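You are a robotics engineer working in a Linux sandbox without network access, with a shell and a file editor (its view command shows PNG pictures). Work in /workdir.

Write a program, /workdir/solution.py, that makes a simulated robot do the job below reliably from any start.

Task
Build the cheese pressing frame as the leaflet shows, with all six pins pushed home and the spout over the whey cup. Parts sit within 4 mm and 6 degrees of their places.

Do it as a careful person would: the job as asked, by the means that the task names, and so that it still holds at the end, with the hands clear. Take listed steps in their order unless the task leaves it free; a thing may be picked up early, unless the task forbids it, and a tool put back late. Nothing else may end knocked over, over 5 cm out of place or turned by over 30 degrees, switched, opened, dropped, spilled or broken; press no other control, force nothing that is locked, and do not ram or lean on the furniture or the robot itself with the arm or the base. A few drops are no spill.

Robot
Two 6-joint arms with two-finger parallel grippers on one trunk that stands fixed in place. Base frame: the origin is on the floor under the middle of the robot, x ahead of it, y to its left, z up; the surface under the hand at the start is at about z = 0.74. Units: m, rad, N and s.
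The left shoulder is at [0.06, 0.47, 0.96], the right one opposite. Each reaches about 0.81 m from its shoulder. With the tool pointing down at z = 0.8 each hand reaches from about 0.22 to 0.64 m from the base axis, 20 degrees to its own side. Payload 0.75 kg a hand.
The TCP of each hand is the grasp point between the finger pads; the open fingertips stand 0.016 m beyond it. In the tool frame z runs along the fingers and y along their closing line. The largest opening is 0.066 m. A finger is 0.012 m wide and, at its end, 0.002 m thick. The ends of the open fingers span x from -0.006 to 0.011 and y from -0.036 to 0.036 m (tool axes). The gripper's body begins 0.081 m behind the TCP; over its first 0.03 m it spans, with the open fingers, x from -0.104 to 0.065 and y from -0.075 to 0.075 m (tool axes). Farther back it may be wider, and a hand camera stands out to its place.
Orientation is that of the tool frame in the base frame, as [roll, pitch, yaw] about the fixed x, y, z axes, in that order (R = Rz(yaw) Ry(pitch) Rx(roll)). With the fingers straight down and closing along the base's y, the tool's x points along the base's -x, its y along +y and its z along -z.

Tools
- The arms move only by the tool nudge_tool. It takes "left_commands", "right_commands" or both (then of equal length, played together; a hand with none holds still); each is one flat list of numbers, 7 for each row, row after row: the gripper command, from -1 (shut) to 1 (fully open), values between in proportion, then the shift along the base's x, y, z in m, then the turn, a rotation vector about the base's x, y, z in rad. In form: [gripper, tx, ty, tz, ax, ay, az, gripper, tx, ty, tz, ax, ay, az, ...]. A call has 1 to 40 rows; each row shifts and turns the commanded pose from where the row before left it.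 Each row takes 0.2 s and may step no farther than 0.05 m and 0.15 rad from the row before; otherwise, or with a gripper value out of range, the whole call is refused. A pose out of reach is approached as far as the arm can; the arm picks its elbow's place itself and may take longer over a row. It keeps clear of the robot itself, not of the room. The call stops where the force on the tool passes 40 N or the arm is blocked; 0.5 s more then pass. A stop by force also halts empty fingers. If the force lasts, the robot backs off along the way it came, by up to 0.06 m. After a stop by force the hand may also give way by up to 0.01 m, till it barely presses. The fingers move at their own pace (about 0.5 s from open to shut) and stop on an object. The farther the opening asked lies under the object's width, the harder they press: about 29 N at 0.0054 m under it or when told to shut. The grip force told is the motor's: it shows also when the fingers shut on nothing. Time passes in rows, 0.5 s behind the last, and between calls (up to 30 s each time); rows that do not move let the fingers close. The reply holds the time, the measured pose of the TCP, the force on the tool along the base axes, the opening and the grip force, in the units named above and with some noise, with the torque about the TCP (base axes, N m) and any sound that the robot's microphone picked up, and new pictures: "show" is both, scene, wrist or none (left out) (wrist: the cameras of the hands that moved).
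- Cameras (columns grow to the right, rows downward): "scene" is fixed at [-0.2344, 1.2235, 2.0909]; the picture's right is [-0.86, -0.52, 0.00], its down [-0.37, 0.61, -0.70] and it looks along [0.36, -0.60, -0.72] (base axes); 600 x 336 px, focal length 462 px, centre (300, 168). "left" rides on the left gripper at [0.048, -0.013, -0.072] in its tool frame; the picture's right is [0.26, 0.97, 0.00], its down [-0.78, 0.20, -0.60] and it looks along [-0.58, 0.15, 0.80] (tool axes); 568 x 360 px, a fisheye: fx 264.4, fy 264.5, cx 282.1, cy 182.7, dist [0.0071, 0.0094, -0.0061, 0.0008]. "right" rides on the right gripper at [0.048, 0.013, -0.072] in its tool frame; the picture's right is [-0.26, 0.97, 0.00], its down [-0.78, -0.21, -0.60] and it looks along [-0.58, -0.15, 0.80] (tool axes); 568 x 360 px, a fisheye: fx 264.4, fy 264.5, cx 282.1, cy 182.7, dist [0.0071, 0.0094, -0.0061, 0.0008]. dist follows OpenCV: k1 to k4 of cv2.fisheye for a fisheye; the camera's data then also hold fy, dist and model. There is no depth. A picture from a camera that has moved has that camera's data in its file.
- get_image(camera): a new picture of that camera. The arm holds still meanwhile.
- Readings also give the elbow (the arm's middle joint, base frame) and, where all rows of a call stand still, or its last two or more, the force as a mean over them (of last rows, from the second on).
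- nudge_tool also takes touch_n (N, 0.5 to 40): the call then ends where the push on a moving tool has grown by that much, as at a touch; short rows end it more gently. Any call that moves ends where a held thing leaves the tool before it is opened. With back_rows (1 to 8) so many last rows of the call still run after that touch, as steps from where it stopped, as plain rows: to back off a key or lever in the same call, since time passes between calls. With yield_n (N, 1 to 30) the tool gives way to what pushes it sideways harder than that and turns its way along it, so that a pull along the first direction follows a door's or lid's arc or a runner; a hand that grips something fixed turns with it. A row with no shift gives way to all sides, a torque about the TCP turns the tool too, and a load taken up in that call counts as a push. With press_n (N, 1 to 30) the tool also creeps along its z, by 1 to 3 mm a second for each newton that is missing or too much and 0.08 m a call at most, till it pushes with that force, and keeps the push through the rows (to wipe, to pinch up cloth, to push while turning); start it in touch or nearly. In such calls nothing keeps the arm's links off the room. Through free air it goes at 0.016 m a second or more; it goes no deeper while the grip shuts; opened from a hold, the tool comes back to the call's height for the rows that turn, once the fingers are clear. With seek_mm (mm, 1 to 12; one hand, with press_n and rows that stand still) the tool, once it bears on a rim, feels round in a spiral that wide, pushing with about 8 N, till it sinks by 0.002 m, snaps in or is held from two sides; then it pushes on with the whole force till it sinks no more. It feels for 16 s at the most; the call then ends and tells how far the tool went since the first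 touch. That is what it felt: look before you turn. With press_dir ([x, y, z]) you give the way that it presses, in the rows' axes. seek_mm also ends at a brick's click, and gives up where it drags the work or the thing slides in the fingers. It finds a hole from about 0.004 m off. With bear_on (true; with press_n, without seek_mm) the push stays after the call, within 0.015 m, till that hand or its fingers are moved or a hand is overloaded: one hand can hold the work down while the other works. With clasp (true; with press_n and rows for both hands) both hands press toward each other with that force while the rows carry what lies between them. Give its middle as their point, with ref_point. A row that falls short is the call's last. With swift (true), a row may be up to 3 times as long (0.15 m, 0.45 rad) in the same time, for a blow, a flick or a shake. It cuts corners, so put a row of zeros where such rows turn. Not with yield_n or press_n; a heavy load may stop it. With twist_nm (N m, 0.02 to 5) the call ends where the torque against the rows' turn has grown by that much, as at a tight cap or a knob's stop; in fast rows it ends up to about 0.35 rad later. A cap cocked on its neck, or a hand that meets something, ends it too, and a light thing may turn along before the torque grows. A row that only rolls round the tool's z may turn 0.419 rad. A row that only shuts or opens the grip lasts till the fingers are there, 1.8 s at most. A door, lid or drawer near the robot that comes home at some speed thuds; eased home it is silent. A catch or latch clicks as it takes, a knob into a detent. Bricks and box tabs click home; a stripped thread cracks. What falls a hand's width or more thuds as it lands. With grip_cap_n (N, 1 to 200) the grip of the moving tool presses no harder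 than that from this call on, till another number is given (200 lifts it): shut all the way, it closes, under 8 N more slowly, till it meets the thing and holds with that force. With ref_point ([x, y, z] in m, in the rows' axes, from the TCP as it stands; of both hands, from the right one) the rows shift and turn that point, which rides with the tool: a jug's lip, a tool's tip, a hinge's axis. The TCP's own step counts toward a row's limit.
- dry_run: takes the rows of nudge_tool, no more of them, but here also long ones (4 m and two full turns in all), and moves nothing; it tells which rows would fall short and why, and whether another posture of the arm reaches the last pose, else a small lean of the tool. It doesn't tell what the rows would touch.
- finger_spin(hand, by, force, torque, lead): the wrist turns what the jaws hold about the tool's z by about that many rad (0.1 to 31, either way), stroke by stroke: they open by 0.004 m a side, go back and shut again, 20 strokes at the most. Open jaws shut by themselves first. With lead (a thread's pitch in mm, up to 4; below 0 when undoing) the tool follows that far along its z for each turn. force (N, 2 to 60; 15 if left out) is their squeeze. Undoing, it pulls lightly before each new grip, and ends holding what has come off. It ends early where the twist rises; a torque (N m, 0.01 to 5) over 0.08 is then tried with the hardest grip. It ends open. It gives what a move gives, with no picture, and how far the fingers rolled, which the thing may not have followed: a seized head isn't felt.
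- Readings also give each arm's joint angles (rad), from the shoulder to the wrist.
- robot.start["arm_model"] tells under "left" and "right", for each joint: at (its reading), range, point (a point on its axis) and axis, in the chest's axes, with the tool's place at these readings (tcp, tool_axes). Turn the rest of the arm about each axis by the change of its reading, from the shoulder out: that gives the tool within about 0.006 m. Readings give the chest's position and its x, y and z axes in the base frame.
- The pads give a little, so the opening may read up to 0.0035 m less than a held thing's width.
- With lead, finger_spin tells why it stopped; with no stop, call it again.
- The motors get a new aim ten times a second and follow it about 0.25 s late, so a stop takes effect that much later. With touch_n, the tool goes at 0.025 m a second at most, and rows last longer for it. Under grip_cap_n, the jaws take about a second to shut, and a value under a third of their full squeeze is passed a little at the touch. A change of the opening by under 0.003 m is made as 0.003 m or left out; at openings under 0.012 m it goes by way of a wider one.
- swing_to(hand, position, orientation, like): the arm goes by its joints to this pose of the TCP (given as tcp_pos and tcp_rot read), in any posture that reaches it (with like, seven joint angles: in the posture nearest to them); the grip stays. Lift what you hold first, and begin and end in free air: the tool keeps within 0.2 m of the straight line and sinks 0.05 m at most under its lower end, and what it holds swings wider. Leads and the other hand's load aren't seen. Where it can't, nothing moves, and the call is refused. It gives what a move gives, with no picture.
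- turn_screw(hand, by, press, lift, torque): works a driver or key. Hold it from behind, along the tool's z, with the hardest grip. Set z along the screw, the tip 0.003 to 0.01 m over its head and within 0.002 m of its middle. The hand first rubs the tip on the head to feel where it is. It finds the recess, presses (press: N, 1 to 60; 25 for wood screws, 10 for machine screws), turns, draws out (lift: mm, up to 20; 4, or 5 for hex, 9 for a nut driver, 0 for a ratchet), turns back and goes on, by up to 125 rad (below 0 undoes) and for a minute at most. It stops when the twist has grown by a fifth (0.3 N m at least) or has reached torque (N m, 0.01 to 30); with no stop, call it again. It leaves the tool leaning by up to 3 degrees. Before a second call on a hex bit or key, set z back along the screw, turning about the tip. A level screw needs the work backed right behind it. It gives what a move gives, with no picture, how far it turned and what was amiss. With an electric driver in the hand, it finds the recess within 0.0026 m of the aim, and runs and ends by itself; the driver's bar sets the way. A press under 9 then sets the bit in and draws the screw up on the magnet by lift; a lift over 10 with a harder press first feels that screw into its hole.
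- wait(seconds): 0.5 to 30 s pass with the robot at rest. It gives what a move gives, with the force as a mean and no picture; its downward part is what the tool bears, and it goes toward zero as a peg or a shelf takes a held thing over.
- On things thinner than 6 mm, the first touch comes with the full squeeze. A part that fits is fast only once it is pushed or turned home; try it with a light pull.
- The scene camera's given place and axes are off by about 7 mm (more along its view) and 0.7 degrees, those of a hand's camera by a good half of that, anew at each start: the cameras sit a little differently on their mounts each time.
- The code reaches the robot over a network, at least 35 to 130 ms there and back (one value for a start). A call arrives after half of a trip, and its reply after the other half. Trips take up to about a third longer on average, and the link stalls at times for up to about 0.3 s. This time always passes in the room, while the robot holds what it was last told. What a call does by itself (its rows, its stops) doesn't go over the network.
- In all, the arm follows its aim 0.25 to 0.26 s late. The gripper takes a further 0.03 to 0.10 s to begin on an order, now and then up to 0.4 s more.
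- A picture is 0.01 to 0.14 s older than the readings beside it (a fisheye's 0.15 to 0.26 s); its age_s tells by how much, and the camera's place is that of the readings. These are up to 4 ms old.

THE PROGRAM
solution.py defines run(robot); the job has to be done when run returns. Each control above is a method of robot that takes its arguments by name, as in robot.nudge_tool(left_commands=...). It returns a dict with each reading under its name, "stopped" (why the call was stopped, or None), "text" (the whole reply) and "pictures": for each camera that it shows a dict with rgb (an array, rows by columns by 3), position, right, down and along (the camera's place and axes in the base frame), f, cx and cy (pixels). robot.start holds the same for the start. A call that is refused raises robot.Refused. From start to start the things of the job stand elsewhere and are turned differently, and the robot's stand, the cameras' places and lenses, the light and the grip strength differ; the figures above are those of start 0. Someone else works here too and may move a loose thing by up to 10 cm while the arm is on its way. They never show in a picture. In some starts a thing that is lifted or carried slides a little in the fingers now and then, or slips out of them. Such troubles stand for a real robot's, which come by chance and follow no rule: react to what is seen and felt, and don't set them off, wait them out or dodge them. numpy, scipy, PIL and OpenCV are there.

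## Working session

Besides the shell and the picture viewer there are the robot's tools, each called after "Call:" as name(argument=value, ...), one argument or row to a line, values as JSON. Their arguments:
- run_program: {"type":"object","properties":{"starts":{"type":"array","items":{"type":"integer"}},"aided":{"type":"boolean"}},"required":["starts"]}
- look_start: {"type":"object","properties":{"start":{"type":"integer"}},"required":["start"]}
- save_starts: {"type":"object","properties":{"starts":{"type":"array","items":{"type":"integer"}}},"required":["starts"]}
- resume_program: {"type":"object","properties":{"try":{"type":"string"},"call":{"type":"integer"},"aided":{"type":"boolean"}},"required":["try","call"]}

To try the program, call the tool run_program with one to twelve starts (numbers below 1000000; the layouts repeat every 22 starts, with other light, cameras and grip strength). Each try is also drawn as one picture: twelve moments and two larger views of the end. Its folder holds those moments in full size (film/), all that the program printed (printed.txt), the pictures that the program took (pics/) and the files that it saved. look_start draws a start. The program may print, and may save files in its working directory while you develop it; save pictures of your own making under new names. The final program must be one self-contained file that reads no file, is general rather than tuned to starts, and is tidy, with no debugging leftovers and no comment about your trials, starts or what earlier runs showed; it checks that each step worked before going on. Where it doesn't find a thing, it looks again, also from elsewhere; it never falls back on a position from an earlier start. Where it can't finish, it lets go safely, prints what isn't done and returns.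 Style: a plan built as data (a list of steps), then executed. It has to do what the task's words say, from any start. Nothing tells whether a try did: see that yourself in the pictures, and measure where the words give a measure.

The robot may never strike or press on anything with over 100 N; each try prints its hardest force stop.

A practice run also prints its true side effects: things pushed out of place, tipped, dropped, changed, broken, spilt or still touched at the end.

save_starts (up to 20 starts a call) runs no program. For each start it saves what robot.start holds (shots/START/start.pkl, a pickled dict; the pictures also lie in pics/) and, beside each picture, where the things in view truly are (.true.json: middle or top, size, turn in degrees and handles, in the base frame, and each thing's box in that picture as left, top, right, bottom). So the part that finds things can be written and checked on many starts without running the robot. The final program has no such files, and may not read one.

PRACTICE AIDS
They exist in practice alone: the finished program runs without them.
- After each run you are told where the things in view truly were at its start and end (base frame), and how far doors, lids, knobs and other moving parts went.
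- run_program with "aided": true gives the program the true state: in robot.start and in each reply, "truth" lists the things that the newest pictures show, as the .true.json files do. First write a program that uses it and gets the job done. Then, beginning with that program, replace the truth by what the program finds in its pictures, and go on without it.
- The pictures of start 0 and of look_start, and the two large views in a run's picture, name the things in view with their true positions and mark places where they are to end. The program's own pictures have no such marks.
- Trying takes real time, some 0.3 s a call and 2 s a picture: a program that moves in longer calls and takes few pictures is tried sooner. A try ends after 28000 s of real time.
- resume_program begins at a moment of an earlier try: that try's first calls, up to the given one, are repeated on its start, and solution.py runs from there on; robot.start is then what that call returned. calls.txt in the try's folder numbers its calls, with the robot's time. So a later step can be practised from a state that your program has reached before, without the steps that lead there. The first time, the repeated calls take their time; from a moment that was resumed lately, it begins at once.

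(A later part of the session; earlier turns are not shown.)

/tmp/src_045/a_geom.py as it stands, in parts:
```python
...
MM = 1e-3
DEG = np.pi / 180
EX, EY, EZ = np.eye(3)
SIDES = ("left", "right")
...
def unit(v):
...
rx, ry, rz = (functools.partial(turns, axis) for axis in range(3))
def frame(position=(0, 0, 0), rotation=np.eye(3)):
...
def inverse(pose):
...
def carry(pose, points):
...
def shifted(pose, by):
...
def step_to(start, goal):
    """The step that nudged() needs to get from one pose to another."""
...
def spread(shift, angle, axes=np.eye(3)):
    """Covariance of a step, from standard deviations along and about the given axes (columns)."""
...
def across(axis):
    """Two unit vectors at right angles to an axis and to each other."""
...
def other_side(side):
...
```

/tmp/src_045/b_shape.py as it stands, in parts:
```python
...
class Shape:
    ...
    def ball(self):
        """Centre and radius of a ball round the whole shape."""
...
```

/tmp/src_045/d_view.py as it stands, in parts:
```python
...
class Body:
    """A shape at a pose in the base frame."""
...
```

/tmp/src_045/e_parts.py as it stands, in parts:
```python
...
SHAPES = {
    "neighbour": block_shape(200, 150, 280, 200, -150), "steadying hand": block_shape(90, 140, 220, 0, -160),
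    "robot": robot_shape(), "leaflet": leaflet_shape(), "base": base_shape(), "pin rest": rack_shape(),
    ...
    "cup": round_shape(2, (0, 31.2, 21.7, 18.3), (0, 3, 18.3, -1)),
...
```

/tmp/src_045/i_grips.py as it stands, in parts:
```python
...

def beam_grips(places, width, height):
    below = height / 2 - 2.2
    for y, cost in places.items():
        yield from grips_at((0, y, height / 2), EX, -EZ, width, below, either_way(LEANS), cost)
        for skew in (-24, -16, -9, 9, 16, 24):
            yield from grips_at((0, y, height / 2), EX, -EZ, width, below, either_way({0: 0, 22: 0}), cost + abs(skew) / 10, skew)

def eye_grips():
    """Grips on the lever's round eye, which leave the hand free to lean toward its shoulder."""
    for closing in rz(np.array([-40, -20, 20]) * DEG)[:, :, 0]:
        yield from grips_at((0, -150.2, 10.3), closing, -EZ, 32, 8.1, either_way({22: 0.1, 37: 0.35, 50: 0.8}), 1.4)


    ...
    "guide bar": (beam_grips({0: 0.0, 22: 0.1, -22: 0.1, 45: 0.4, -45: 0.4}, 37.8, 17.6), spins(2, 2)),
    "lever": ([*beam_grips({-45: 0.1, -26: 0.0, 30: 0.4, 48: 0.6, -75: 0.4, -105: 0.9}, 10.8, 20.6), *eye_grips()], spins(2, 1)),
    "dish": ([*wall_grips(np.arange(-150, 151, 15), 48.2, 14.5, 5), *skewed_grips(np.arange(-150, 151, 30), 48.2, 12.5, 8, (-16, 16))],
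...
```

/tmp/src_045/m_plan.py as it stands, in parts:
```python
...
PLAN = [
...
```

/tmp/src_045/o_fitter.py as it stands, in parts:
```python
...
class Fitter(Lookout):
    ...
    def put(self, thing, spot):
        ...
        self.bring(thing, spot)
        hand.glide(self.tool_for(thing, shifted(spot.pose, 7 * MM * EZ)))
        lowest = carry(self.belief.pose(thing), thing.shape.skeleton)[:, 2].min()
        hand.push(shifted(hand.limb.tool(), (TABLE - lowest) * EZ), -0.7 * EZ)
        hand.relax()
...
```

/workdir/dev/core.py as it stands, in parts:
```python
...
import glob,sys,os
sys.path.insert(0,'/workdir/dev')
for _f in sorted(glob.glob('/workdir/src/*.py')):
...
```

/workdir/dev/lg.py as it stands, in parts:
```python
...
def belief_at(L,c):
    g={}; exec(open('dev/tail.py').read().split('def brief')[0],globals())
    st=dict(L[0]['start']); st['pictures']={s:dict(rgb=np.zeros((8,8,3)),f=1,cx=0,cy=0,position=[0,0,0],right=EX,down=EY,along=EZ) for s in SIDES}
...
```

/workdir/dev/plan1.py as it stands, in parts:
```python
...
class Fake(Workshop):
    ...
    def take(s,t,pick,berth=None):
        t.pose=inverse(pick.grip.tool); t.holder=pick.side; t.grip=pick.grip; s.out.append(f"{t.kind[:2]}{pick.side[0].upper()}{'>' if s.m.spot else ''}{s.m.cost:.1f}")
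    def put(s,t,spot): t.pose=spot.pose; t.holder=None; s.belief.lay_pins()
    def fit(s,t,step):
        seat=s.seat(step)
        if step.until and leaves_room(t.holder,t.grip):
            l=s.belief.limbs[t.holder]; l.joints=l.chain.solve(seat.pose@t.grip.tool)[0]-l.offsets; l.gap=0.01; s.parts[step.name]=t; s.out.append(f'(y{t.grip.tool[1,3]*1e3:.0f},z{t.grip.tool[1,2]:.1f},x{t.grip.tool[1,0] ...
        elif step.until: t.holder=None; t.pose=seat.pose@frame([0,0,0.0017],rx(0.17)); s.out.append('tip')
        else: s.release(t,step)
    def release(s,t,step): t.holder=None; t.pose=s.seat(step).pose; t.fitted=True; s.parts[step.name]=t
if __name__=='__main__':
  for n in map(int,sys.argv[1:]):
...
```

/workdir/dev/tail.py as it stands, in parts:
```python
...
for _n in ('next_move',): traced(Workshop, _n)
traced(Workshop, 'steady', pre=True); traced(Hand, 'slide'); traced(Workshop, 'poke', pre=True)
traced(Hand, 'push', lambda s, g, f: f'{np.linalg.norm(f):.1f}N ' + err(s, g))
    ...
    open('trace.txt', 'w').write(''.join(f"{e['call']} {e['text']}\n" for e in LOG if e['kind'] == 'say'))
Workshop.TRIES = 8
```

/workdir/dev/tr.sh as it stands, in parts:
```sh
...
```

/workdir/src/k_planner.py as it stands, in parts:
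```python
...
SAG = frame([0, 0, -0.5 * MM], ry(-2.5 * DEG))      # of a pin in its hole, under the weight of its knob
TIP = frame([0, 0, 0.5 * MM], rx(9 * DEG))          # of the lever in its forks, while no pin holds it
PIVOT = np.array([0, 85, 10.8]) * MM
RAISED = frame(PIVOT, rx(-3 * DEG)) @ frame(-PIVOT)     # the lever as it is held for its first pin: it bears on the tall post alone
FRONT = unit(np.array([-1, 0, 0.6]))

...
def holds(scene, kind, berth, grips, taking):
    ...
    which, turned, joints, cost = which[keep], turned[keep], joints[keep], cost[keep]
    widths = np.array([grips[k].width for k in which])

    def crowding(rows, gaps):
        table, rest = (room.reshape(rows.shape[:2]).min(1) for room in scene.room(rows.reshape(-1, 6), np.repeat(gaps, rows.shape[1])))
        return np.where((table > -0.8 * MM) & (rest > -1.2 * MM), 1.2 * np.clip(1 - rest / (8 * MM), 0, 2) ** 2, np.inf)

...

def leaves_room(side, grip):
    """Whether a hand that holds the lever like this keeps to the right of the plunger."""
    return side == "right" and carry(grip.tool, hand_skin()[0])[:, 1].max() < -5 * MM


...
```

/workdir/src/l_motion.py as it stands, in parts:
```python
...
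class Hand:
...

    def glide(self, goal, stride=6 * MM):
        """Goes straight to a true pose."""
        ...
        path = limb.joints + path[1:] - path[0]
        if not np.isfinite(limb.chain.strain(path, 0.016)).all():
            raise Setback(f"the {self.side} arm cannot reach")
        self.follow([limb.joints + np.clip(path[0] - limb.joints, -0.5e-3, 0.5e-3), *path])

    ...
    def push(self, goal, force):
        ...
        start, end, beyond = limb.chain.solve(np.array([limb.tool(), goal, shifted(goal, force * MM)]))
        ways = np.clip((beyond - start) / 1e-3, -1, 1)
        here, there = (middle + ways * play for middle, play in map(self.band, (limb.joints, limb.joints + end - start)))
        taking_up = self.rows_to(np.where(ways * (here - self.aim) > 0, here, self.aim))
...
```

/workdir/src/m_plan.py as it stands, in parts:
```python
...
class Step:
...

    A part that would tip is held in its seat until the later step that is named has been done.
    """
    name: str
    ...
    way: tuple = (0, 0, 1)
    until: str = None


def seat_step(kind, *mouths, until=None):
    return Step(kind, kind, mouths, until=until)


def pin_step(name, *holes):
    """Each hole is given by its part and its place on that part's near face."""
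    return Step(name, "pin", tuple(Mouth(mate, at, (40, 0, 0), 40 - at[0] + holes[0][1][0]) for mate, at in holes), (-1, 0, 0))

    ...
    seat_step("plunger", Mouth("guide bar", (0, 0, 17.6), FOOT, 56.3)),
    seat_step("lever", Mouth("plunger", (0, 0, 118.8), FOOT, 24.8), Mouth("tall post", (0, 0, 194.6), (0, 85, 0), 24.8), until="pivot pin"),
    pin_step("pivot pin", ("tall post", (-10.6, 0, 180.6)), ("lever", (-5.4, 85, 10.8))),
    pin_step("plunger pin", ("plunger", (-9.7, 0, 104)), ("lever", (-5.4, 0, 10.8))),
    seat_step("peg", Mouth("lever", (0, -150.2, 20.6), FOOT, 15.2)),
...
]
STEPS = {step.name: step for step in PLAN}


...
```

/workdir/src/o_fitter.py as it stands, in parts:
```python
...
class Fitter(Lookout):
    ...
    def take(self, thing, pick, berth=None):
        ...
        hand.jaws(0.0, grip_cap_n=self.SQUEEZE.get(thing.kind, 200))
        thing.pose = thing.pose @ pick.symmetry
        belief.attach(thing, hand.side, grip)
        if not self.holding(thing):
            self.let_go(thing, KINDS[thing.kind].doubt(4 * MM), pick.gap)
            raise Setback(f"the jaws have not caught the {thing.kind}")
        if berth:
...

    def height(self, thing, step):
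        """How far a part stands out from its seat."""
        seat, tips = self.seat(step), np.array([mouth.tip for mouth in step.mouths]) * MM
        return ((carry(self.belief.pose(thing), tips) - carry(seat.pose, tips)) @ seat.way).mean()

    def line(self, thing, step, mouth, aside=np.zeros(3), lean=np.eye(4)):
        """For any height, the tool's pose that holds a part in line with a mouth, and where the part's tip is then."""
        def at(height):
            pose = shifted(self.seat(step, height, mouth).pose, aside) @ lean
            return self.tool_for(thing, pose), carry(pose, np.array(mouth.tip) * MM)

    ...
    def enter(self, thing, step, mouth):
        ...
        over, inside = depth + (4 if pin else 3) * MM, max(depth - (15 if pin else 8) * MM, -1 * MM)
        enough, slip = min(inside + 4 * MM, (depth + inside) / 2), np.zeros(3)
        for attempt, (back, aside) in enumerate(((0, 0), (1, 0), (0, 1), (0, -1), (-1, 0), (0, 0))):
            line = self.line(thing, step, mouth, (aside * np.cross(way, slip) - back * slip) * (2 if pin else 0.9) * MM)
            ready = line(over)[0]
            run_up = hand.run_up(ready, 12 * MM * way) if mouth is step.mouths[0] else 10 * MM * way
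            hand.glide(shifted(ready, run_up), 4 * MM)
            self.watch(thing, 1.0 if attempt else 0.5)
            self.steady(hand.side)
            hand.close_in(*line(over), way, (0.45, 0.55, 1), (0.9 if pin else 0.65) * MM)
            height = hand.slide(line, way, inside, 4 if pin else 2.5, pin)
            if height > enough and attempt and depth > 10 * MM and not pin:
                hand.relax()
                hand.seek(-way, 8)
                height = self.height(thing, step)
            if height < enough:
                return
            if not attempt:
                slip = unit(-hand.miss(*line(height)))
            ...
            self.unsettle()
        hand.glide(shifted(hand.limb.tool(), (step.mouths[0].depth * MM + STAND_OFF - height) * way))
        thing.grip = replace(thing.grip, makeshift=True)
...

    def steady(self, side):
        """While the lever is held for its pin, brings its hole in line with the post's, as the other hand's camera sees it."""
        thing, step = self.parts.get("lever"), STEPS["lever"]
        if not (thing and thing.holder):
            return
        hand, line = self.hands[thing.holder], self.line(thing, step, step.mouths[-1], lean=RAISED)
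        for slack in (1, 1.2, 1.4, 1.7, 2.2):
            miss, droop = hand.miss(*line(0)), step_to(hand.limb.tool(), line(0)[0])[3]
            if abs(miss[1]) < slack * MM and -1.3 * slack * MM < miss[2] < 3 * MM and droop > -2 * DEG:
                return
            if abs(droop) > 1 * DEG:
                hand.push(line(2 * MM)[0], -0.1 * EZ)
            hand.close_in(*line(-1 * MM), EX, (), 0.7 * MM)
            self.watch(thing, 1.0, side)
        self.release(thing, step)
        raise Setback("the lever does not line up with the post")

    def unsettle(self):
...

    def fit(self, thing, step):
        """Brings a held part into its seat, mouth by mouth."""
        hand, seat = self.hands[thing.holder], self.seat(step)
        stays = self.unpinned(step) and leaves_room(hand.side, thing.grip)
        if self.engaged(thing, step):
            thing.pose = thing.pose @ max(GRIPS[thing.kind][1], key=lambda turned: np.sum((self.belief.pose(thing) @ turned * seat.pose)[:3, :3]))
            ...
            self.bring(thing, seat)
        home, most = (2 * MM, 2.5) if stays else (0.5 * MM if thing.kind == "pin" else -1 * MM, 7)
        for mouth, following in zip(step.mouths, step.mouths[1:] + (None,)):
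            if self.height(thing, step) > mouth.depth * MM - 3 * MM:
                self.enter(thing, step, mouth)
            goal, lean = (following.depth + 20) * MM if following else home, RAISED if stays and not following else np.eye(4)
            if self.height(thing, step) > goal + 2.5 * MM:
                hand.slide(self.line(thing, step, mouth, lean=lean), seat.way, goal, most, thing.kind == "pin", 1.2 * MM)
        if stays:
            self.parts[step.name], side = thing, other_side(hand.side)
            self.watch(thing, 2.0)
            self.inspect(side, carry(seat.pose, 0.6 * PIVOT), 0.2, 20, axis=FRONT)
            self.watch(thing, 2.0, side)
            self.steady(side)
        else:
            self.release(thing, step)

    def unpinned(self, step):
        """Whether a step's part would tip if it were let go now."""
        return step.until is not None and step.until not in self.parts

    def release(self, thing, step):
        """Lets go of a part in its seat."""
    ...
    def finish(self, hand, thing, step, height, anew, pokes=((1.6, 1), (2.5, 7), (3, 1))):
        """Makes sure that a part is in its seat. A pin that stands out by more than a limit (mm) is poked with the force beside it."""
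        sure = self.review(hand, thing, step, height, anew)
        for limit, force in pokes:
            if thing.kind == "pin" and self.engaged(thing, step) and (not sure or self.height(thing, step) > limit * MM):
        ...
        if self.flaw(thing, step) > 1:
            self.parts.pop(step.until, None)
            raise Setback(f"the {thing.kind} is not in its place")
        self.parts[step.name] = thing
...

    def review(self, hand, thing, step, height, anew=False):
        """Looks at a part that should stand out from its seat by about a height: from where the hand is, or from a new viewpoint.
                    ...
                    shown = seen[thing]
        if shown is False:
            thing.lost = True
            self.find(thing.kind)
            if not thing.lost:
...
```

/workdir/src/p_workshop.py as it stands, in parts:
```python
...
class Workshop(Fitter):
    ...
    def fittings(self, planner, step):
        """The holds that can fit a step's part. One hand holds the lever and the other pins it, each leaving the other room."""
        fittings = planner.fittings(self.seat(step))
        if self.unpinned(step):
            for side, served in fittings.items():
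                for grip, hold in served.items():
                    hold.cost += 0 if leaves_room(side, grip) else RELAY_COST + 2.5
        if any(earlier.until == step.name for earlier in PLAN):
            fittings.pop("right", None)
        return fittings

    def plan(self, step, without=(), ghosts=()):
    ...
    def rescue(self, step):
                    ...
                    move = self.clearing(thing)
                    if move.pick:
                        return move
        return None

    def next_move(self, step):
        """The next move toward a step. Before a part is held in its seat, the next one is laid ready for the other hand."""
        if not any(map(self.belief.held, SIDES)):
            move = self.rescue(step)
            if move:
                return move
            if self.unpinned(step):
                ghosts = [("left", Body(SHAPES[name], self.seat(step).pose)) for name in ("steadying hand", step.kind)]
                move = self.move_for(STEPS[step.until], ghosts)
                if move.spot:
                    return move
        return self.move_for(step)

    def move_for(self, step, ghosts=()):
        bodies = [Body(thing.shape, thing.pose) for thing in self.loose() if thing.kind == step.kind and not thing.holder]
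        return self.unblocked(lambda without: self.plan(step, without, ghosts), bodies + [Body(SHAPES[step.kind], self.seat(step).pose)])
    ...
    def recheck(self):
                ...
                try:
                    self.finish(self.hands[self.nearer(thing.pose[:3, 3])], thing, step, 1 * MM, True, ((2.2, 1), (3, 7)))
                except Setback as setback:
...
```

```bash
cd /workdir; cat > /tmp/e2.py <<'E'
import sys; sys.path.insert(0,'/workdir/dev')
from ed import sub
sub('src/m_plan.py','''    A part that would tip is held in its seat until the later step that is named has been done.
''','''    During a helped step the right hand holds the lever up.
''','''    until: str = None
''','''    helped: bool = False
''','''def seat_step(kind, *mouths, until=None):
    return Step(kind, kind, mouths, until=until)
''','''def seat_step(kind, *mouths):
    return Step(kind, kind, mouths)
''','''def pin_step(name, *holes):''','''def pin_step(name, *holes, helped=False):''','''for mate, at in holes), (-1, 0, 0))''','''for mate, at in holes), (-1, 0, 0), helped)''',
'''    seat_step("lever", Mouth("plunger", (0, 0, 118.8), FOOT, 24.8), Mouth("tall post", (0, 0, 194.6), (0, 85, 0), 24.8), until="pivot pin"),
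    pin_step("pivot pin", ("tall post", (-10.6, 0, 180.6)), ("lever", (-5.4, 85, 10.8))),
''','''    seat_step("lever", Mouth("plunger", (0, -9.7, 118.8), (0, -9.7, 0), 25.5), Mouth("tall post", (0, -10.6, 194.6), (0, 74.4, 0), 12.3)),
    pin_step("pivot pin", ("tall post", (-10.6, 0, 180.6)), helped=True),
''','''STEPS = {step.name: step for step in PLAN}
''','''
# Without a pin the lever lies tipped, and so it is put in. For its pin it is raised till it bears on the tall post alone.
TIPPED = next(step for step in PLAN if step.name == "lever")
RAISED, LEVEL = (seat_step("lever", Mouth("plunger", (0, 0, 118.8), (0, 0, 10.8), depth), Mouth("tall post", (0, 0, 194.6), (0, 85, 10.8), 14))
                 for depth in (9.6, 14))
''')
sub('src/k_planner.py','''TIP = frame([0, 0, 0.5 * MM], rx(9 * DEG))          # of the lever in its forks, while no pin holds it
PIVOT = np.array([0, 85, 10.8]) * MM
RAISED = frame(PIVOT, rx(-3 * DEG)) @ frame(-PIVOT)     # the lever as it is held for its first pin: it bears on the tall post alone
''','','''def leaves_room(side, grip):
    """Whether a hand that holds the lever like this keeps to the right of the plunger."""
    return side == "right" and carry(grip.tool, hand_skin()[0])[:, 1].max() < -5 * MM
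''','''def steadying_grips():
    """The grips that sit squarely on the lever and keep the hand to the right of the plunger."""
    return [grip for grip in usable_grips("lever") if abs(grip.tool[2, 1]) < 0.01 and carry(grip.tool, hand_skin()[0])[:, 1].max() < -5 * MM]
''')
sub('src/i_grips.py','''def beam_grips(places, width, height):
''','''def beam_grips(places, width, height, makeshift=False):
''','''either_way(LEANS), cost)
        for skew''','''either_way(LEANS), cost, makeshift=makeshift)
        for skew''','''def eye_grips():
    """Grips on the lever's round eye, which leave the hand free to lean toward its shoulder."""
    for closing in rz(np.array([-40, -20, 20]) * DEG)[:, :, 0]:
        yield from grips_at((0, -150.2, 10.3), closing, -EZ, 32, 8.1, either_way({22: 0.1, 37: 0.35, 50: 0.8}), 1.4)
''','''def lever_grips():
    """Only grips near the forks can fit the lever. Those on its round eye leave the hand free to lean toward its shoulder."""
    yield from beam_grips({46: 0.1, 30: 0.0, -28: 0.4}, 10.8, 20.6)
    yield from beam_grips({-50: 0.1, -75: 0.3, -105: 0.7}, 10.8, 20.6, True)
    for closing in rz(np.array([-40, -20, 20]) * DEG)[:, :, 0]:
        yield from grips_at((0, -150.2, 10.3), closing, -EZ, 32, 8.1, either_way({22: 0.1, 37: 0.35, 50: 0.8}), 1.2, makeshift=True)
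''','''([*beam_grips({-45: 0.1, -26: 0.0, 30: 0.4, 48: 0.6, -75: 0.4, -105: 0.9}, 10.8, 20.6), *eye_grips()], spins(2, 1))''','''(lever_grips(), spins(2, 1))''')
sub('src/l_motion.py','''        ways = np.clip((beyond - start) / 1e-3, -1, 1)
''','''        self.check_reach(limb.joints + end - start)
        ways = np.clip((beyond - start) / 1e-3, -1, 1)
''','''        if not np.isfinite(limb.chain.strain(path, 0.016)).all():
            raise Setback(f"the {self.side} arm cannot reach")
''','''        self.check_reach(path)
''','''    def glide(self, goal''','''    def check_reach(self, joints):
        if not np.isfinite(self.limb.chain.strain(joints, 0.016)).all():
            raise Setback(f"the {self.side} arm cannot reach")

    def glide(self, goal''')
sub('src/o_fitter.py','''        thing.pose = thing.pose @ pick.symmetry
        belief.attach(thing, hand.side, grip)
        if not self.holding(thing):
            self.let_go(thing, KINDS[thing.kind].doubt(4 * MM), pick.gap)
            raise''','''        thing.pose, fitted = thing.pose @ pick.symmetry, thing.fitted
        belief.attach(thing, hand.side, grip)
        if not self.holding(thing):
            thing.fitted = fitted
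            self.let_go(thing, KINDS[thing.kind].doubt(4 * MM), pick.gap)
            raise''','''    def height(self, thing, step):
        """How far a part stands out from its seat."""
        seat, tips = self.seat(step), np.array([mouth.tip for mouth in step.mouths]) * MM
''','''    def height(self, thing, step, mouth=None):
        """How far a part stands out from its seat: on the whole, or at one mouth."""
        seat, tips = self.seat(step), np.array([one.tip for one in step.mouths if mouth in (None, one)]) * MM
''','''aside=np.zeros(3), lean=np.eye(4)):''','''aside=np.zeros(3)):''','''pose, aside) @ lean
''','''pose, aside)
''','''            run_up = hand.run_up(ready, 12 * MM * way) if mouth is step.mouths[0] else 10 * MM * way
''','''            run_up = hand.run_up(ready, 12 * MM * way) if mouth is step.mouths[0] else min(10 * MM, (outer - over) / 2.5) * way
''','''        enough, slip = min(inside + 4 * MM, (depth + inside) / 2), np.zeros(3)
''','''        enough, outer, slip = min(inside + 4 * MM, (depth + inside) / 2), step.mouths[0].depth * MM, np.zeros(3)
''','''            if height > enough and attempt and depth > 10 * MM and not pin:
                hand.relax()
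                hand.seek(-way, 8)
                height = self.height(thing, step)
            if height < enough:
                return
''','''            if thing.kind == "lever":
                self.watch(thing, 1.5)      # it turns in the jaws sooner than the arm gives way
            elif height > enough and attempt and depth > 10 * MM and not pin:
                hand.relax()
                hand.seek(-way, 8)
            height = self.height(thing, step, mouth)
            if height < enough:
                return
''','''(step.mouths[0].depth * MM + STAND_OFF - height) * way))''','''(outer + STAND_OFF - height) * way))''',
'''    def steady(self, side):
        """While the lever is held for its pin, brings its hole in line with the post's, as the other hand's camera sees it."""
        thing, step = self.parts.get("lever"), STEPS["lever"]
        if not (thing and thing.holder):
            return
        hand, line = self.hands[thing.holder], self.line(thing, step, step.mouths[-1], lean=RAISED)
        for slack in (1, 1.2, 1.4, 1.7, 2.2):
            miss, droop = hand.miss(*line(0)), step_to(hand.limb.tool(), line(0)[0])[3]
            if abs(miss[1]) < slack * MM and -1.3 * slack * MM < miss[2] < 3 * MM and droop > -2 * DEG:
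                return
            if abs(droop) > 1 * DEG:
                hand.push(line(2 * MM)[0], -0.1 * EZ)
            hand.close_in(*line(-1 * MM), EX, (), 0.7 * MM)
            self.watch(thing, 1.0, side)
        self.release(thing, step)
        raise Setback("the lever does not line up with the post")
''','''    def hold_up(self, lever):
        """Takes the tipped lever in the right hand and raises it, while the left hand's camera looks on."""
        planner, grips, raised = Planner(self.belief, lever), {"right": steadying_grips()}, replace(self.seat(RAISED), depth=-20 * MM)
        pick = cheapest(planner.serve(replace(raised, pose=lever.pose), True, grips), planner.serve(raised, False, grips))[1]
        if pick is None:
            raise Setback("the right hand cannot get at the lever")
        self.take(lever, pick)
        self.inspect("left", carry(raised.pose, [0, 0.05, 0.01]), 0.2, 20, axis=FRONT)
        self.steady(lever)

    def steady(self, lever):
        """Brings the hole of the lever that is held up in line with the post's, as the left hand's camera sees it."""
        hand, line = self.hands["right"], self.line(lever, RAISED, RAISED.mouths[-1])
        with contextlib.suppress(Setback):
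            for slack in (1, 1, 1.2, 1.4, 1.7, 2.2):
                miss, droop = hand.miss(*line(0)), step_to(hand.limb.tool(), line(0)[0])[3]
                if abs(miss[1]) < slack * MM and -1.3 * slack * MM < miss[2] < 3 * MM and droop > -2 * DEG:
                    return
                if abs(droop) > 1 * DEG:
                    hand.push(line(2 * MM)[0], -0.1 * EZ)
                hand.close_in(*line(-1 * MM), EX, (), 0.7 * MM)
                self.watch(lever, 1.0, "left")
        self.lower(lever, TIPPED)
        raise Setback("the lever does not line up with the post")

    def lower(self, lever, step):
        """Lets the lever down, and lets go of it. The step tells how it should lie then."""
        with contextlib.suppress(Setback):
            self.hands["right"].push(self.tool_for(lever, self.seat(step, 2 * MM).pose), -0.1 * EZ)
        self.release(lever, step)
''','''            self.steady(hand.side)
''','''            if step.helped:
                self.steady(self.parts["lever"])
''','''        stays = self.unpinned(step) and leaves_room(hand.side, thing.grip)
''','','''        home, most = (2 * MM, 2.5) if stays else (0.5 * MM if thing.kind == "pin" else -1 * MM, 7)
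''','''        pin = thing.kind == "pin"
''','''            if self.height(thing, step) > mouth.depth * MM - 3 * MM:
''','''            if self.height(thing, step, mouth) > mouth.depth * MM - 3 * MM:
''','''            goal, lean = (following.depth + 20) * MM if following else home, RAISED if stays and not following else np.eye(4)
''','''            goal = (following.depth + 20 if following else 0.5 if pin else -1) * MM
''','''                hand.slide(self.line(thing, step, mouth, lean=lean), seat.way, goal, most, thing.kind == "pin", 1.2 * MM)
        if stays:
            self.parts[step.name], side = thing, other_side(hand.side)
            self.watch(thing, 2.0)
            self.inspect(side, carry(seat.pose, 0.6 * PIVOT), 0.2, 20, axis=FRONT)
            self.watch(thing, 2.0, side)
            self.steady(side)
        else:
            self.release(thing, step)

    def unpinned(self, step):
        """Whether a step's part would tip if it were let go now."""
        return step.until is not None and step.until not in self.parts
''','''                hand.slide(self.line(thing, step, mouth), seat.way, goal, 7, pin, 1.2 * MM)
        self.release(thing, step)
''','''        if self.unpinned(step):
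            self.review(hand, thing, step, 0, True)
        else:
            self.finish(hand, thing, step, height, thing.kind in ("dish", "lever"))

    def finish(self, hand, thing, step, height, anew, pokes=((1.6, 1), (2.5, 7), (3, 1))):
''','''        self.finish(hand, thing, step, height)

    def finish(self, hand, thing, step, height, pokes=((1.6, 1), (2.5, 4), (3, 7))):
''','''        sure = self.review(hand, thing, step, height, anew)
''','''        sure = self.review(hand, thing, step, height)
''','''            self.parts.pop(step.until, None)
''','')
s=open('src/o_fitter.py').read(); i=s.index('    def review(self')
s=s[:i]+'''    def outlook(self, hand, thing):
        """The side, the direction and the leeway (degrees) of the view that best shows whether a part is in its seat."""
        if thing.kind == "lever":
            return self.nearer(thing.pose[:3, 3] + 0.1 * EY), FRONT, 20
        if thing.kind == "pin":
            return hand.side, unit(EZ - 0.7 * hand.limb.chain.sign * EY), 18
        return hand.side, EZ, 25 if thing.kind == "dish" else 55

    def review(self, hand, thing, step, height):
        """Looks at a part that should stand out from its seat by about a height. If it is not there, it is searched for."""
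        seat, tried, (pin, dish, lever) = self.seat(step, height), [], (thing.kind == kind for kind in ("pin", "dish", "lever"))
        pose = seat.pose @ (SAG if pin else np.eye(4))
        axes, target = np.column_stack([*across(seat.way), seat.way]), carry(pose, SPOUT if dish else thing.shape.ball[0])
        doubt = spread(np.array([0.6, 0.6, 2]) * MM, np.array([1.5, 1.5, 6 if dish else 1.5]) * DEG, axes)
        self.belief.tie(thing, self.parts[step.mouths[0].mate], pose, doubt + lever * spread((0, 2 * MM, 0), (5 * DEG, 0, 0)))
        slack, anew = spread(np.array([2, 2, 8]) * MM, 4 * DEG, axes), pin or dish or lever
        shown = None if anew else self.look(hand.side, slacks={thing: slack}).get(thing)
        for count in range(2 + anew):
            if not shown or not pin and 1 < self.flaw(thing, step) < 2:
                side, axis, within = self.outlook(hand, thing)
                seen = self.inspect(side, target, 0.15 + thing.shape.ball[1], within, tried, axis, slacks={thing: (1 + count) * slack})
                if not shown and seen.get(thing) is not None:
                    shown = seen[thing]
'''+s[s.index('        if shown is False:\n            thing.lost = True\n            self.find'):]
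open('src/o_fitter.py','w').write(s)
sub('src/p_workshop.py','''        """The holds that can fit a step's part. One hand holds the lever and the other pins it, each leaving the other room."""
        fittings = planner.fittings(self.seat(step))
        if self.unpinned(step):
            for side, served in fittings.items():
                for grip, hold in served.items():
                    hold.cost += 0 if leaves_room(side, grip) else RELAY_COST + 2.5
        if any(earlier.until == step.name for earlier in PLAN):
            fittings.pop("right", None)
        return fittings
''','''        """The holds that can fit a step's part."""
        return {side: served for side, served in planner.fittings(self.seat(step)).items() if side == "left" or not step.helped}
''','''        """The next move toward a step. Before a part is held in its seat, the next one is laid ready for the other hand."""
        if not any(map(self.belief.held, SIDES)):
            move = self.rescue(step)
            if move:
                return move
            if self.unpinned(step):
                ghosts = [("left", Body(SHAPES[name], self.seat(step).pose)) for name in ("steadying hand", step.kind)]
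                move = self.move_for(STEPS[step.until], ghosts)
                if move.spot:
                    return move
        return self.move_for(step)

    def move_for(self, step, ghosts=()):
        bodies''','''        """The next move toward a step. Before the lever is held up, its hole is cleared and a pin laid ready for the left hand."""
        move, ghosts = None if any(map(self.belief.held, SIDES)) else self.rescue(step), []
        if move:
            return move
        if step.helped and not self.parts["lever"].holder:
            for thing in self.loose():
                if thing.kind == step.kind and not thing.holder and self.engaged(thing, step):
                    return self.clearing(thing)
            ghosts = [("left", Body(SHAPES["steadying hand"], self.seat(LEVEL).pose))]
        bodies''','''        if move.pick:
            if not move.thing.holder:
                self.take(move.thing, move.pick, self.berth_of(move.thing) if move.spot or not self.engaged(move.thing, step) else None)
            if move.spot:
                self.put(move.thing, move.spot)
            else:
                self.fit(move.thing, step)
        for earlier in PLAN:
            if earlier.name in self.parts and self.parts[earlier.name].holder and (earlier.until in self.parts or not move.pick):
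                self.release(self.parts[earlier.name], earlier)
        if not move.pick:
            raise Setback(f"there is no way to bring the {step.kind}")
''','''        lever = self.parts["lever"] if step.helped else None
        if not move.pick:
            if lever and lever.holder:
                self.lower(lever, TIPPED)
            raise Setback(f"there is no way to bring the {step.kind}")
        if lever and not lever.holder and not move.spot:
            return self.hold_up(lever)
        if not move.thing.holder:
            self.take(move.thing, move.pick, self.berth_of(move.thing) if move.spot or not self.engaged(move.thing, step) else None)
        if move.spot:
            return self.put(move.thing, move.spot)
        self.fit(move.thing, step)
        if lever:
            self.test_pivot(lever, step)

    def test_pivot(self, lever, step):
        """Lets go of the lever, which stays level only if the pin has gone through it. If it has not, the step is open again."""
        try:
            self.lower(lever, LEVEL)
        except Setback:
            del self.parts[step.name]
            if self.engaged(lever, TIPPED):
                self.parts["lever"] = lever
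            raise
''','''thing, step, 1 * MM, True, ((2.2, 1), (3, 7)))''','''thing, step, 1 * MM, ((2, 1), (2.8, 4), (3.3, 7)))''')
sub('dev/tail.py',"traced(Workshop, 'steady', pre=True)","traced(Workshop, 'steady', pre=True); traced(Workshop, 'hold_up', pre=True); traced(Workshop, 'lower', pre=True)","Workshop.TRIES = 8","Workshop.TRIES = 10")
s=open('dev/plan1.py').read(); i=s.index('    def fit('); j=s.index('    def release')
s=s[:i]+'''    def fit(s,t,step):
        if t.kind=='lever': s.out.append(f'(y{t.grip.tool[1,3]*1e3:.0f},z{t.grip.tool[1,2]:.1f},x{t.grip.tool[1,0]:.1f})')
        s.release(t,step)
    def inspect(s,*a,**k): pass
    def steady(s,t):
        l=s.belief.limbs['right']; l.joints=l.chain.solve(s.seat(RAISED).pose@t.grip.tool)[0]-l.offsets; l.gap=0.01; s.out.append(f'(H y{t.grip.tool[1,3]*1e3:.0f},z{t.grip.tool[1,2]:.1f},x{t.grip.tool[1,0]:.1f},s{l.chain.strain(l.joints):.1f})')
    def lower(s,t,step): s.release(t,step)
'''+s[j:]
s=s.replace("{s.m.cost:.1f}","{s.m.cost if s.m.thing is t else pick.cost+pick.grip.cost:.1f}")
open('dev/plan1.py','w').write(s)
E
python /tmp/e2.py; grep -n "until\|unpinned\|STEPS\|PIVOT\|TIP\b\|leaves_room\|move_for" src/*.py; cd dev; (OMP_NUM_THREADS=1 timeout 550 python plan1.py 22 23 24 25 26 28 > /tmp/p1.txt 2>&1 &); OMP_NUM_THREADS=1 timeout 550 python plan1.py 32 35 37 38 39 > /tmp/p2.txt 2>&1;  cat /tmp/p1.txt /tmp/p2.txt | sed 's/ .* plL/ .. plL/'
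```

```text
src/l_motion.py:152:        """Steers to a goal pose by shares of what is left, and on until it is met closely enough across the way."""
22 .. plL0.6 leL>2.7 leL0.0 (y35,z-0.2,x-1.0) piR>1.9 leR1.6 (H y-153,z0.6,x-0.8,s0.0) piL0.2 piR>2.3 piL0.1 peR0.3 laR0.4 miR1.2 smR1.1 61
23 .. plL0.4 leL>3.9 leL1.0 (y50,z-0.7,x0.7) piR>2.1 leR1.3 (H y-151,z0.3,x-0.7,s0.0) piL0.1 piR>2.4 piL0.0 peR0.1 laR0.3 miR1.1 smR1.1 32
24 .. plL0.4 leL0.1 (y31,z-0.4,x0.9) piL>2.1 leR1.7 (H y-153,z0.5,x-0.6,s0.1) piL0.1 piL>2.4 piL0.0 peL0.1 laL0.2 miR1.8 smR1.8 50
25 .. plL0.4 leL>4.5 leL0.1 (y36,z-0.4,x-0.9) piR>3.0 leR1.0 (H y-84,z0.7,x0.7,s0.0) piL0.2 piR>3.1 piL0.0 peR0.1 laR0.1 miR0.9 smR0.9 34
26 .. plL0.4 leL>3.5 leL0.6 (y54,z-0.6,x-0.8) leR0.2 (H y-58,z0.5,x0.9,s0.0) piL0.9 piR1.4 peR0.1 laR0.0 miR0.9 smR0.8 34
32 .. plL0.4 leL0.1 (y31,z-0.4,x0.9) piR>2.4 leR0.2 (H y-58,z0.5,x0.9,s0.0) piL0.4 piR1.2 peR0.0 laR0.1 miR0.8 smR0.8 62
35 .. plL1.0 leL0.8 (y54,z-0.6,x-0.8) piR>2.3 leR0.2 (H y-56,z0.4,x0.9,s0.0) piL0.2 piL>2.4 piR0.1 peR0.0 laR0.0 miR1.0 smR0.9 36
37 .. plL0.4 leL>1.7 leL0.0 (y29,z-0.2,x1.0) piL>2.8 leR1.6 (H y-153,z0.6,x-0.8,s0.0) piL0.1 piR>3.0 piL0.0 peR0.3 laR0.4 miR1.1 smR1.1 55
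38 .. plL0.6 leL0.4 (y33,z-0.6,x0.8) piR>2.2 leR1.6 (H y-158,z0.6,x0.8,s0.1) piL0.1 piR>2.9 piL0.0 peR0.8 laR2.1 miL1.5 smR1.8 34
39 .. plL0.4 leL0.0 (y35,z-0.2,x-1.0) piR>3.6 leR0.2 (H y-56,z0.4,x0.9,s0.0) piL0.4 piR>3.7 piR0.0 peR0.0 laR0.0 miR0.8 smR0.8 56
```

```bash
cd /workdir; tail -n 1 /tmp/p1.txt | sed 's/ .* plL/ .. plL/'; python dev/build.py resume=046:683
```

```text
26 .. plL0.4 leL>3.5 leL0.6 (y54,z-0.6,x-0.8) leR0.2 (H y-58,z0.5,x0.9,s0.0) piL0.9 piR1.4 peR0.1 laR0.0 miR0.9 smR0.8 34
```

Call:
resume_program(
  try="046_start89",
  call=683,
  aided=true,
)

```text
start 89: the program ran to its end; ended at 1378 s after 15 calls; force stops 0; side effects: wj lever is still touched; picture: runs/047_start89/film.png
truly, at the start (base frame, m): tall post middle [0.704, 0.388, 0.753], turned 70.0 degrees; short post middle [0.56, 0.424, 0.753], turned 92.0 degrees; spouted dish middle [0.646, -0.185, 0.754], turned 2.0 degrees; baby cheese mould middle [0.778, -0.271, 0.77], turned 171.0 degrees; blue follower middle [0.429, 0.159, 0.755], turned -9.0 degrees; guide bar middle [0.5, 0.421, 0.749], turned -95.0 degrees; forked plunger middle [0.438, 0.38, 0.75], turned -98.0 degrees; press lever middle [0.627, 0.161, 0.751], turned 146.0 degrees; weight peg middle [0.349, -0.424, 0.78], turned -137.0 degrees; knobbed pin middle [0.558, -0.145, 0.748], turned 11.0 degrees; knobbed pin middle [0.353, -0.29, 0.748], turned -180.0 degrees; knobbed pin middle [0.355, -0.009, 0.748], turned -62.0 degrees; knobbed pin middle [0.557, -0.426, 0.748], turned -148.0 degrees; knobbed pin middle [0.502, -0.287, 0.748], turned 169.0 degrees; knobbed pin middle [0.615, -0.423, 0.748], turned -164.0 degrees; large iron weight middle [0.531, -0.234, 0.748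], turned -76.0 degrees
truly, at the end (base frame, m): tall post middle [0.53, 0.134, 0.857], turned 90.0 degrees; short post middle [0.53, -0.036, 0.838], turned 90.0 degrees; spouted dish middle [0.511, 0.05, 0.775], turned -90.0 degrees; baby cheese mould middle [0.529, 0.05, 0.794], turned 5.0 degrees; blue follower middle [0.529, 0.049, 0.821], turned -26.0 degrees; guide bar middle [0.529, 0.049, 0.884], turned -90.0 degrees; forked plunger middle [0.529, 0.05, 0.895], turned 90.0 degrees; press lever middle [0.624, 0.163, 0.774], turned 146.0 degrees; weight peg middle [0.349, -0.424, 0.78], turned -137.0 degrees; knobbed pin middle [0.527, 0.135, 0.902], turned -90.0 degrees; knobbed pin middle [0.353, -0.29, 0.748], turned -180.0 degrees; knobbed pin middle [0.519, 0.134, 0.781], turned -87.0 degrees; knobbed pin middle [0.528, -0.035, 0.902], turned -89.0 degrees; knobbed pin middle [0.502, -0.287, 0.748], turned 169.0 degrees; knobbed pin middle [0.521, -0.035, 0.782], turned -91.0 degrees; large iron weight middle [0.531, -0.234, 0.748], turned -76.0 degrees
lever: the lever cannot be placed as it is held
lever: there is no way to bring the lever
lever there is no way to bring the lever
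calls 698 pics 3 real 31 s, in calls 25 s; lever@683 lever@697 lever@698
```

```bash
cd /workdir; bash dev/tr.sh 047 680 700 | cut -c1-170
```

```text
683 ==== STEP lever call 683
683 next_move lever -> move lever 3.8 via [45.8 49.2 74.] 
683 take lever left c0.0+1.3 w32 gap52 z[24 29 -93] x[60 71 37] at[-4 -155 18] MK [65.6 15.3 74.]
685 travel_to err[-0.1 1.6 -0. -0. -0. 0.1]
687 look l 2 dtool [-0.3 0.4 -0.8]
689 glide err[-0.2 -2.7 -1.5 0.2 0. -0.3]
690 look l 2 dtool [-0.3 -0.3 0.1]
691 glide err[-0. -1. 1.9 -0.3 0. -0.1]
692 steer err[1.8 -1.3 -0.1 -0.4 -0.3 0.6]
693 steer err[-1.2 1.1 -1.5 -0.7 -0.7 0.5]
694 jaws 0.0m 30.8
695 glide err[-2.5 1.3 -1.3 0.5 0.4 -0.2]
696 look l 3 held:True dtool [0.4 -0.1 0.] dheld [-0.3 0.6 1.6 -1.9 0.8 -0.8]
696 put lever [45.8 49.2 74.]
696 /bring !! Setback('the lever cannot be placed as it is held')
696 /put !! Setback('the lever cannot be placed as it is held')
696 SETBACK the lever cannot be placed as it is held
697 jaws 0.0m 30.8
697 ==== STEP lever call 697
697 next_move lever -> NO MOVE 
697 SETBACK there is no way to bring the lever
698 jaws 0.0m 30.8
698 ==== STEP lever call 698
698 next_move lever -> NO MOVE 
698 SETBACK there is no way to bring the lever
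```

```bash
cd /workdir; cat > /tmp/t7.py <<'E'
import sys; sys.path.insert(0,'/workdir/dev')
from lg import *
np.set_printoptions(precision=1,suppress=True,linewidth=160)
shop=shop_at('047',697); b=shop.belief; t=b.held('left')
print('in hand vs nominal',step_to(t.grip.tool,inverse(t.pose))*[1e3,1e3,1e3,57,57,57])
pts,op,needs=hand_skin(); P=carry(inverse(t.pose),pts+op*0.031); print('lowest finger in part frame',P[:,2].min()*1e3, 'nominal',carry(t.grip.tool,pts+op*0.031)[:,2].min()*1e3)
E
python /tmp/t7.py; grep -n "nominal\|def run" dev/lg.py | head -3
```

```text
in hand vs nominal [-1.1 -1.4 -2.   1.7  1.9  0.5]
lowest finger in part frame -0.5368700106968028 nominal 2.2749213186831816
```

```bash
cd /workdir; cat > /tmp/e3.py <<'E'
import sys; sys.path.insert(0,'/workdir/dev')
from ed import sub
sub('src/k_planner.py','''    widths = np.array([grips[k].width for k in which])
''','''    widths = np.array([grips[k].width for k in which])
    sunk = 6 * MM if scene.belief.held(scene.side) and not (taking or berth.mates) else 0.8 * MM    # a part may be let go just above the table
''','''(table > -0.8 * MM)''','''(table > -sunk)''')
sub('src/o_fitter.py','''        hand.glide(self.tool_for(thing, shifted(spot.pose, 7 * MM * EZ)))
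        lowest = carry(self.belief.pose(thing), thing.shape.skeleton)[:, 2].min()
''','''        hand.glide(self.tool_for(thing, shifted(spot.pose, 8 * MM * EZ)))
        bodies = Body(thing.shape, self.belief.pose(thing)), self.belief.hand_bodies(hand.side)[0]
        lowest = min(carry(body.pose, body.shape.skeleton)[:, 2].min() for body in bodies)
''')
E
python /tmp/e3.py; cat > /tmp/t8.py <<'E'
import sys; sys.path.insert(0,'/workdir/dev')
from lg import *
shop=shop_at('047',697); m=shop.next_move(TIPPED); print(m.cost, m.spot and m.spot.pose[:3,3])
E
python /tmp/t8.py; python dev/build.py resume=046:683
```

```text
2.5348706952203566 [0.5 0.5 0.7]
```

Call:
resume_program(
  try="046_start89",
  call=683,
  aided=true,
)

```text
start 89: the program ran to its end; ended at 1469 s after 75 calls; force stops 0; side effects: none; picture: runs/048_start89/film.png
truly, at the start (base frame, m): tall post middle [0.704, 0.388, 0.753], turned 70.0 degrees; short post middle [0.56, 0.424, 0.753], turned 92.0 degrees; spouted dish middle [0.646, -0.185, 0.754], turned 2.0 degrees; baby cheese mould middle [0.778, -0.271, 0.77], turned 171.0 degrees; blue follower middle [0.429, 0.159, 0.755], turned -9.0 degrees; guide bar middle [0.5, 0.421, 0.749], turned -95.0 degrees; forked plunger middle [0.438, 0.38, 0.75], turned -98.0 degrees; press lever middle [0.627, 0.161, 0.751], turned 146.0 degrees; weight peg middle [0.349, -0.424, 0.78], turned -137.0 degrees; knobbed pin middle [0.558, -0.145, 0.748], turned 11.0 degrees; knobbed pin middle [0.353, -0.29, 0.748], turned -180.0 degrees; knobbed pin middle [0.355, -0.009, 0.748], turned -62.0 degrees; knobbed pin middle [0.557, -0.426, 0.748], turned -148.0 degrees; knobbed pin middle [0.502, -0.287, 0.748],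 turned 169.0 degrees; knobbed pin middle [0.615, -0.423, 0.748], turned -164.0 degrees; large iron weight middle [0.531, -0.234, 0.748], turned -76.0 degrees
truly, at the end (base frame, m): tall post middle [0.53, 0.135, 0.858], turned 90.0 degrees; short post middle [0.53, -0.036, 0.838], turned 90.0 degrees; spouted dish middle [0.511, 0.05, 0.775], turned -90.0 degrees; baby cheese mould middle [0.529, 0.05, 0.794], turned 5.0 degrees; blue follower middle [0.529, 0.049, 0.821], turned -26.0 degrees; guide bar middle [0.529, 0.049, 0.884], turned -90.0 degrees; forked plunger middle [0.529, 0.049, 0.895], turned 90.0 degrees; press lever middle [0.528, 0.028, 0.938], turned -91.0 degrees; weight peg middle [0.349, -0.424, 0.78], turned -137.0 degrees; knobbed pin middle [0.527, 0.134, 0.902], turned -90.0 degrees; knobbed pin middle [0.353, -0.29, 0.748], turned -180.0 degrees; knobbed pin middle [0.519, 0.134, 0.781], turned -87.0 degrees; knobbed pin middle [0.527, -0.036, 0.902], turned -91.0 degrees; knobbed pin middle [0.502, -0.287, 0.748], turned 169.0 degrees; knobbed pin middle [0.521, -0.035, 0.782], turned -91.0 degrees; large iron weight middle [0.531, -0.234, 0.748], turned -76.0 degrees
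lever: the left arm cannot reach
lever: the left arm has no free route
lever: the left arm has no free route
lever: the left arm has no free route
lever: the left arm has no free route
lever: the left arm has no free route
lever: the left arm has no free route
lever: the left arm has no free route
lever: the left arm has no free route
HOPELESS the lever could not be fitted
calls 758 pics 16 real 182 s, in calls 155 s; lever@683 lever@705 lever@758 lever@758 lever@758 lever@758 lever@758 lever@758 lever@758 lever@758
```

```bash
cd /workdir; bash dev/tr.sh 048 696 760 | cut -c1-170 | head -90
```

```text
696 look l 3 held:True dtool [0.1 -0.2 0.] dheld [-0.7 0.9 4. -0.8 -1.4 -0.1]
696 put lever [45.8 49.2 74.]
698 travel_to err[1.2 -1.3 -1.5 -0.2 0.2 -0.5]
699 look l 1 held:True dtool [-0. 0. -0.] dheld [1.3 -0.5 -2.9 0.6 0.8 0.1]
700 glide err[-1. -0.2 -0.6 0. -0.1 -0.1]
701 push 0.7N err[0.1 0. 0.7 0.1 0. 0.]
704 glide err[0.6 0.4 -1.5 -0.4 -0.2 0.]
705 look l 1 dtool [0.1 0. 0.1]
705 ==== STEP lever call 705
705 next_move lever -> move lever 0.9 
705 take lever left c0.0+0.7 w11 gap31 z[0 -68 -73] x[0 -73 68] at[0 39 15] [45.6 49.1 74.]
707 travel_to err[0.5 -1. -0.5 0.2 0. -0.1]
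709 look l 1 dtool [-0.2 -0.3 0.4]
711 glide err[0.8 1.5 0.2 -0.3 0.1 0.]
712 look l 1 dtool [-0.3 0.5 0.3]
713 glide err[-1. 0.7 -0.2 0.2 0.1 0.1]
714 steer err[-0. 0.8 0.6 0.2 0.2 0.2]
715 steer err[0.9 -2.4 1.4 0.2 -0.2 0.2]
716 jaws 0.0m 9.6
717 glide err[-1.2 0.4 -2.5 -0.3 0. -0.1]
718 look l 1 held:True dtool [-0. 0. -0.3] dheld [1.2 0. -1.3 0.7 0.8 0.]
720 travel_to err[1.8 0.3 1.3 -0.1 0. 0.]
721 look l 10 held:True dtool [-0.2 0.9 -0.1] dheld [-2.6 0.2 2.5 -0.5 -6.7 0.1]
722 travel_to err[-2.1 2.1 1.2 0.1 0.1 -0.2]
723 look l 10 held:True dtool [-0.2 0.7 0.1] dheld [0. 0. 0.1 -0.1 -0.4 -0.]
724 glide err[-0.1 -0.4 0.6 -0.1 -0.1 0.4]
725 look l 8 held:True dtool [-0.1 0.3 0.] dheld [-0.1 0. 0. 0. 0. -0.]
726 steer err[-0.2 -0.8 3.5 -0.2 -0.7 0.2]
727 steer err[0.1 -0.1 1.1 -0.6 -1. 0.]
728 steer err[-2.5 0.3 -5.3 -0.6 -0.8 -0.1]
729 steer err[-0.1 0.2 -1.4 -0.8 -1.2 -0.]
730 push 0.4N err[1.1 -0.3 4.7 -0.4 -0.5 0.1]
731 push 2.4N err[0.6 0.3 1.3 -0.1 0. 0.3]
732 push 2.5N err[0.5 -0.3 1.4 -0.4 0.1 0.2]
732 slide 17.5m -> 22.1m 
733 look l 10 held:True dtool [-0.2 0.4 -0.] dheld [0.3 -0. -0.1 0. 0.5 0.]
735 glide err[1.3 0.3 3.7 -0. -0.4 0.3]
736 look l 8 held:True dtool [-0. 0. -0.1] dheld [0.1 -0. -0.1 0.1 0.2 0.]
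737 steer err[-0.2 -0.8 1.3 -0.2 -0.9 0.3]
738 steer err[0. -0.3 0.4 -0.5 -1.2 0.1]
739 steer err[-0.8 -0.1 -1.1 -0.5 -1.1 0.2]
740 steer err[-0.4 -0.2 -0.7 -0.5 -1.3 0.2]
741 push 0.4N err[0.3 -0.3 -3.1 0.1 0.1 -0.3]
741 slide 17.5m -> 14.2m 
742 look l 11 held:True dtool [0.2 0.4 -0.2] dheld [0.1 0. 0. -0. -0.1 0.]
743 glide err[1.3 -1. 2.8 -0.2 -0.2 -0.3]
744 look l 11 held:True dtool [-0.1 -0. -0.] dheld [-0.1 -0. 0. -0. -0.1 -0.]
745 steer err[0.1 -0.4 2.8 -0.2 -0.7 -0.4]
746 steer err[0. -0.5 3.1 -0.4 -1. -0.4]
747 steer err[-0.2 -1.9 4.8 -1.1 -1.3 -0.4]
748 steer err[-0.3 -0.6 2.2 -1.3 -1.5 -0.4]
749 push 0.4N err[0.9 1.7 5.3 -0.5 -0.7 0.4]
750 push 2.3N err[0.8 2. 1.2 -0.1 -0.3 0.2]
751 push 2.5N err[1.1 2. 2.7 -0.6 -0.2 0.2]
751 slide 4.3m -> 6.4m 
752 look l 10 held:True dtool [-0.3 0.2 0.4] dheld [17.5 -0.1 -7.6 0.6 25.9 -0.]
753 push 1.5N err[3.1 2.2 4.9 -0.1 -0.9 0.5]
754 push 3.4N err[1.8 3. 1.5 0.1 -0.6 0.1]
755 push 6.4N err[-0.8 7.5 -4.5 1.6 0.4 -0.3]
756 push 4.6N err[-0.4 7.2 -11.6 1.8 0.9 0.1]
756 slide -1.0m -> -12.6m 
758 glide !! Setback('the left arm cannot reach')
758 /fit !! Setback('the left arm cannot reach')
758 SETBACK the left arm cannot reach
758 ==== STEP lever call 758
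758 next_move lever -> move lever 1.1 
758 take lever left c0.0+0.7 w11 gap31 z[0 -68 -73] x[0 73 -68] at[0 34 19] [53.1 6.8 91.7]
758 travel_to !! Setback('the left arm has no free route')
758 /take !! Setback('the left arm has no free route')
758 SETBACK the left arm has no free route
758 ==== STEP lever call 758
758 next_move lever -> move lever 1.1 
758 take lever left c0.0+0.7 w11 gap31 z[0 -68 -73] x[0 73 -68] at[0 34 19] [53.1 6.8 91.7]
758 travel_to !! Setback('the left arm has no free route')
758 /take !! Setback('the left arm has no free route')
758 SETBACK the left arm has no free route
758 ==== STEP lever call 758
758 next_move lever -> move lever 1.1 
758 take lever left c0.0+0.7 w11 gap31 z[0 -68 -73] x[0 73 -68] at[0 34 19] [53.1 6.8 91.7]
758 travel_to !! Setback('the left arm has no free route')
758 /take !! Setback('the left arm has no free route')
758 SETBACK the left arm has no free route
758 ==== STEP lever call 758
758 next_move lever -> move lever 1.1 
758 take lever left c0.0+0.7 w11 gap31 z[0 -68 -73] x[0 73 -68] at[0 34 19] [53.1 6.8 91.7]
758 travel_to !! Setback('the left arm has no free route')
758 /take !! Setback('the left arm has no free route')
758 SETBACK the left arm has no free route
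758 ==== STEP lever call 758
758 next_move lever -> move lever 1.1 
```

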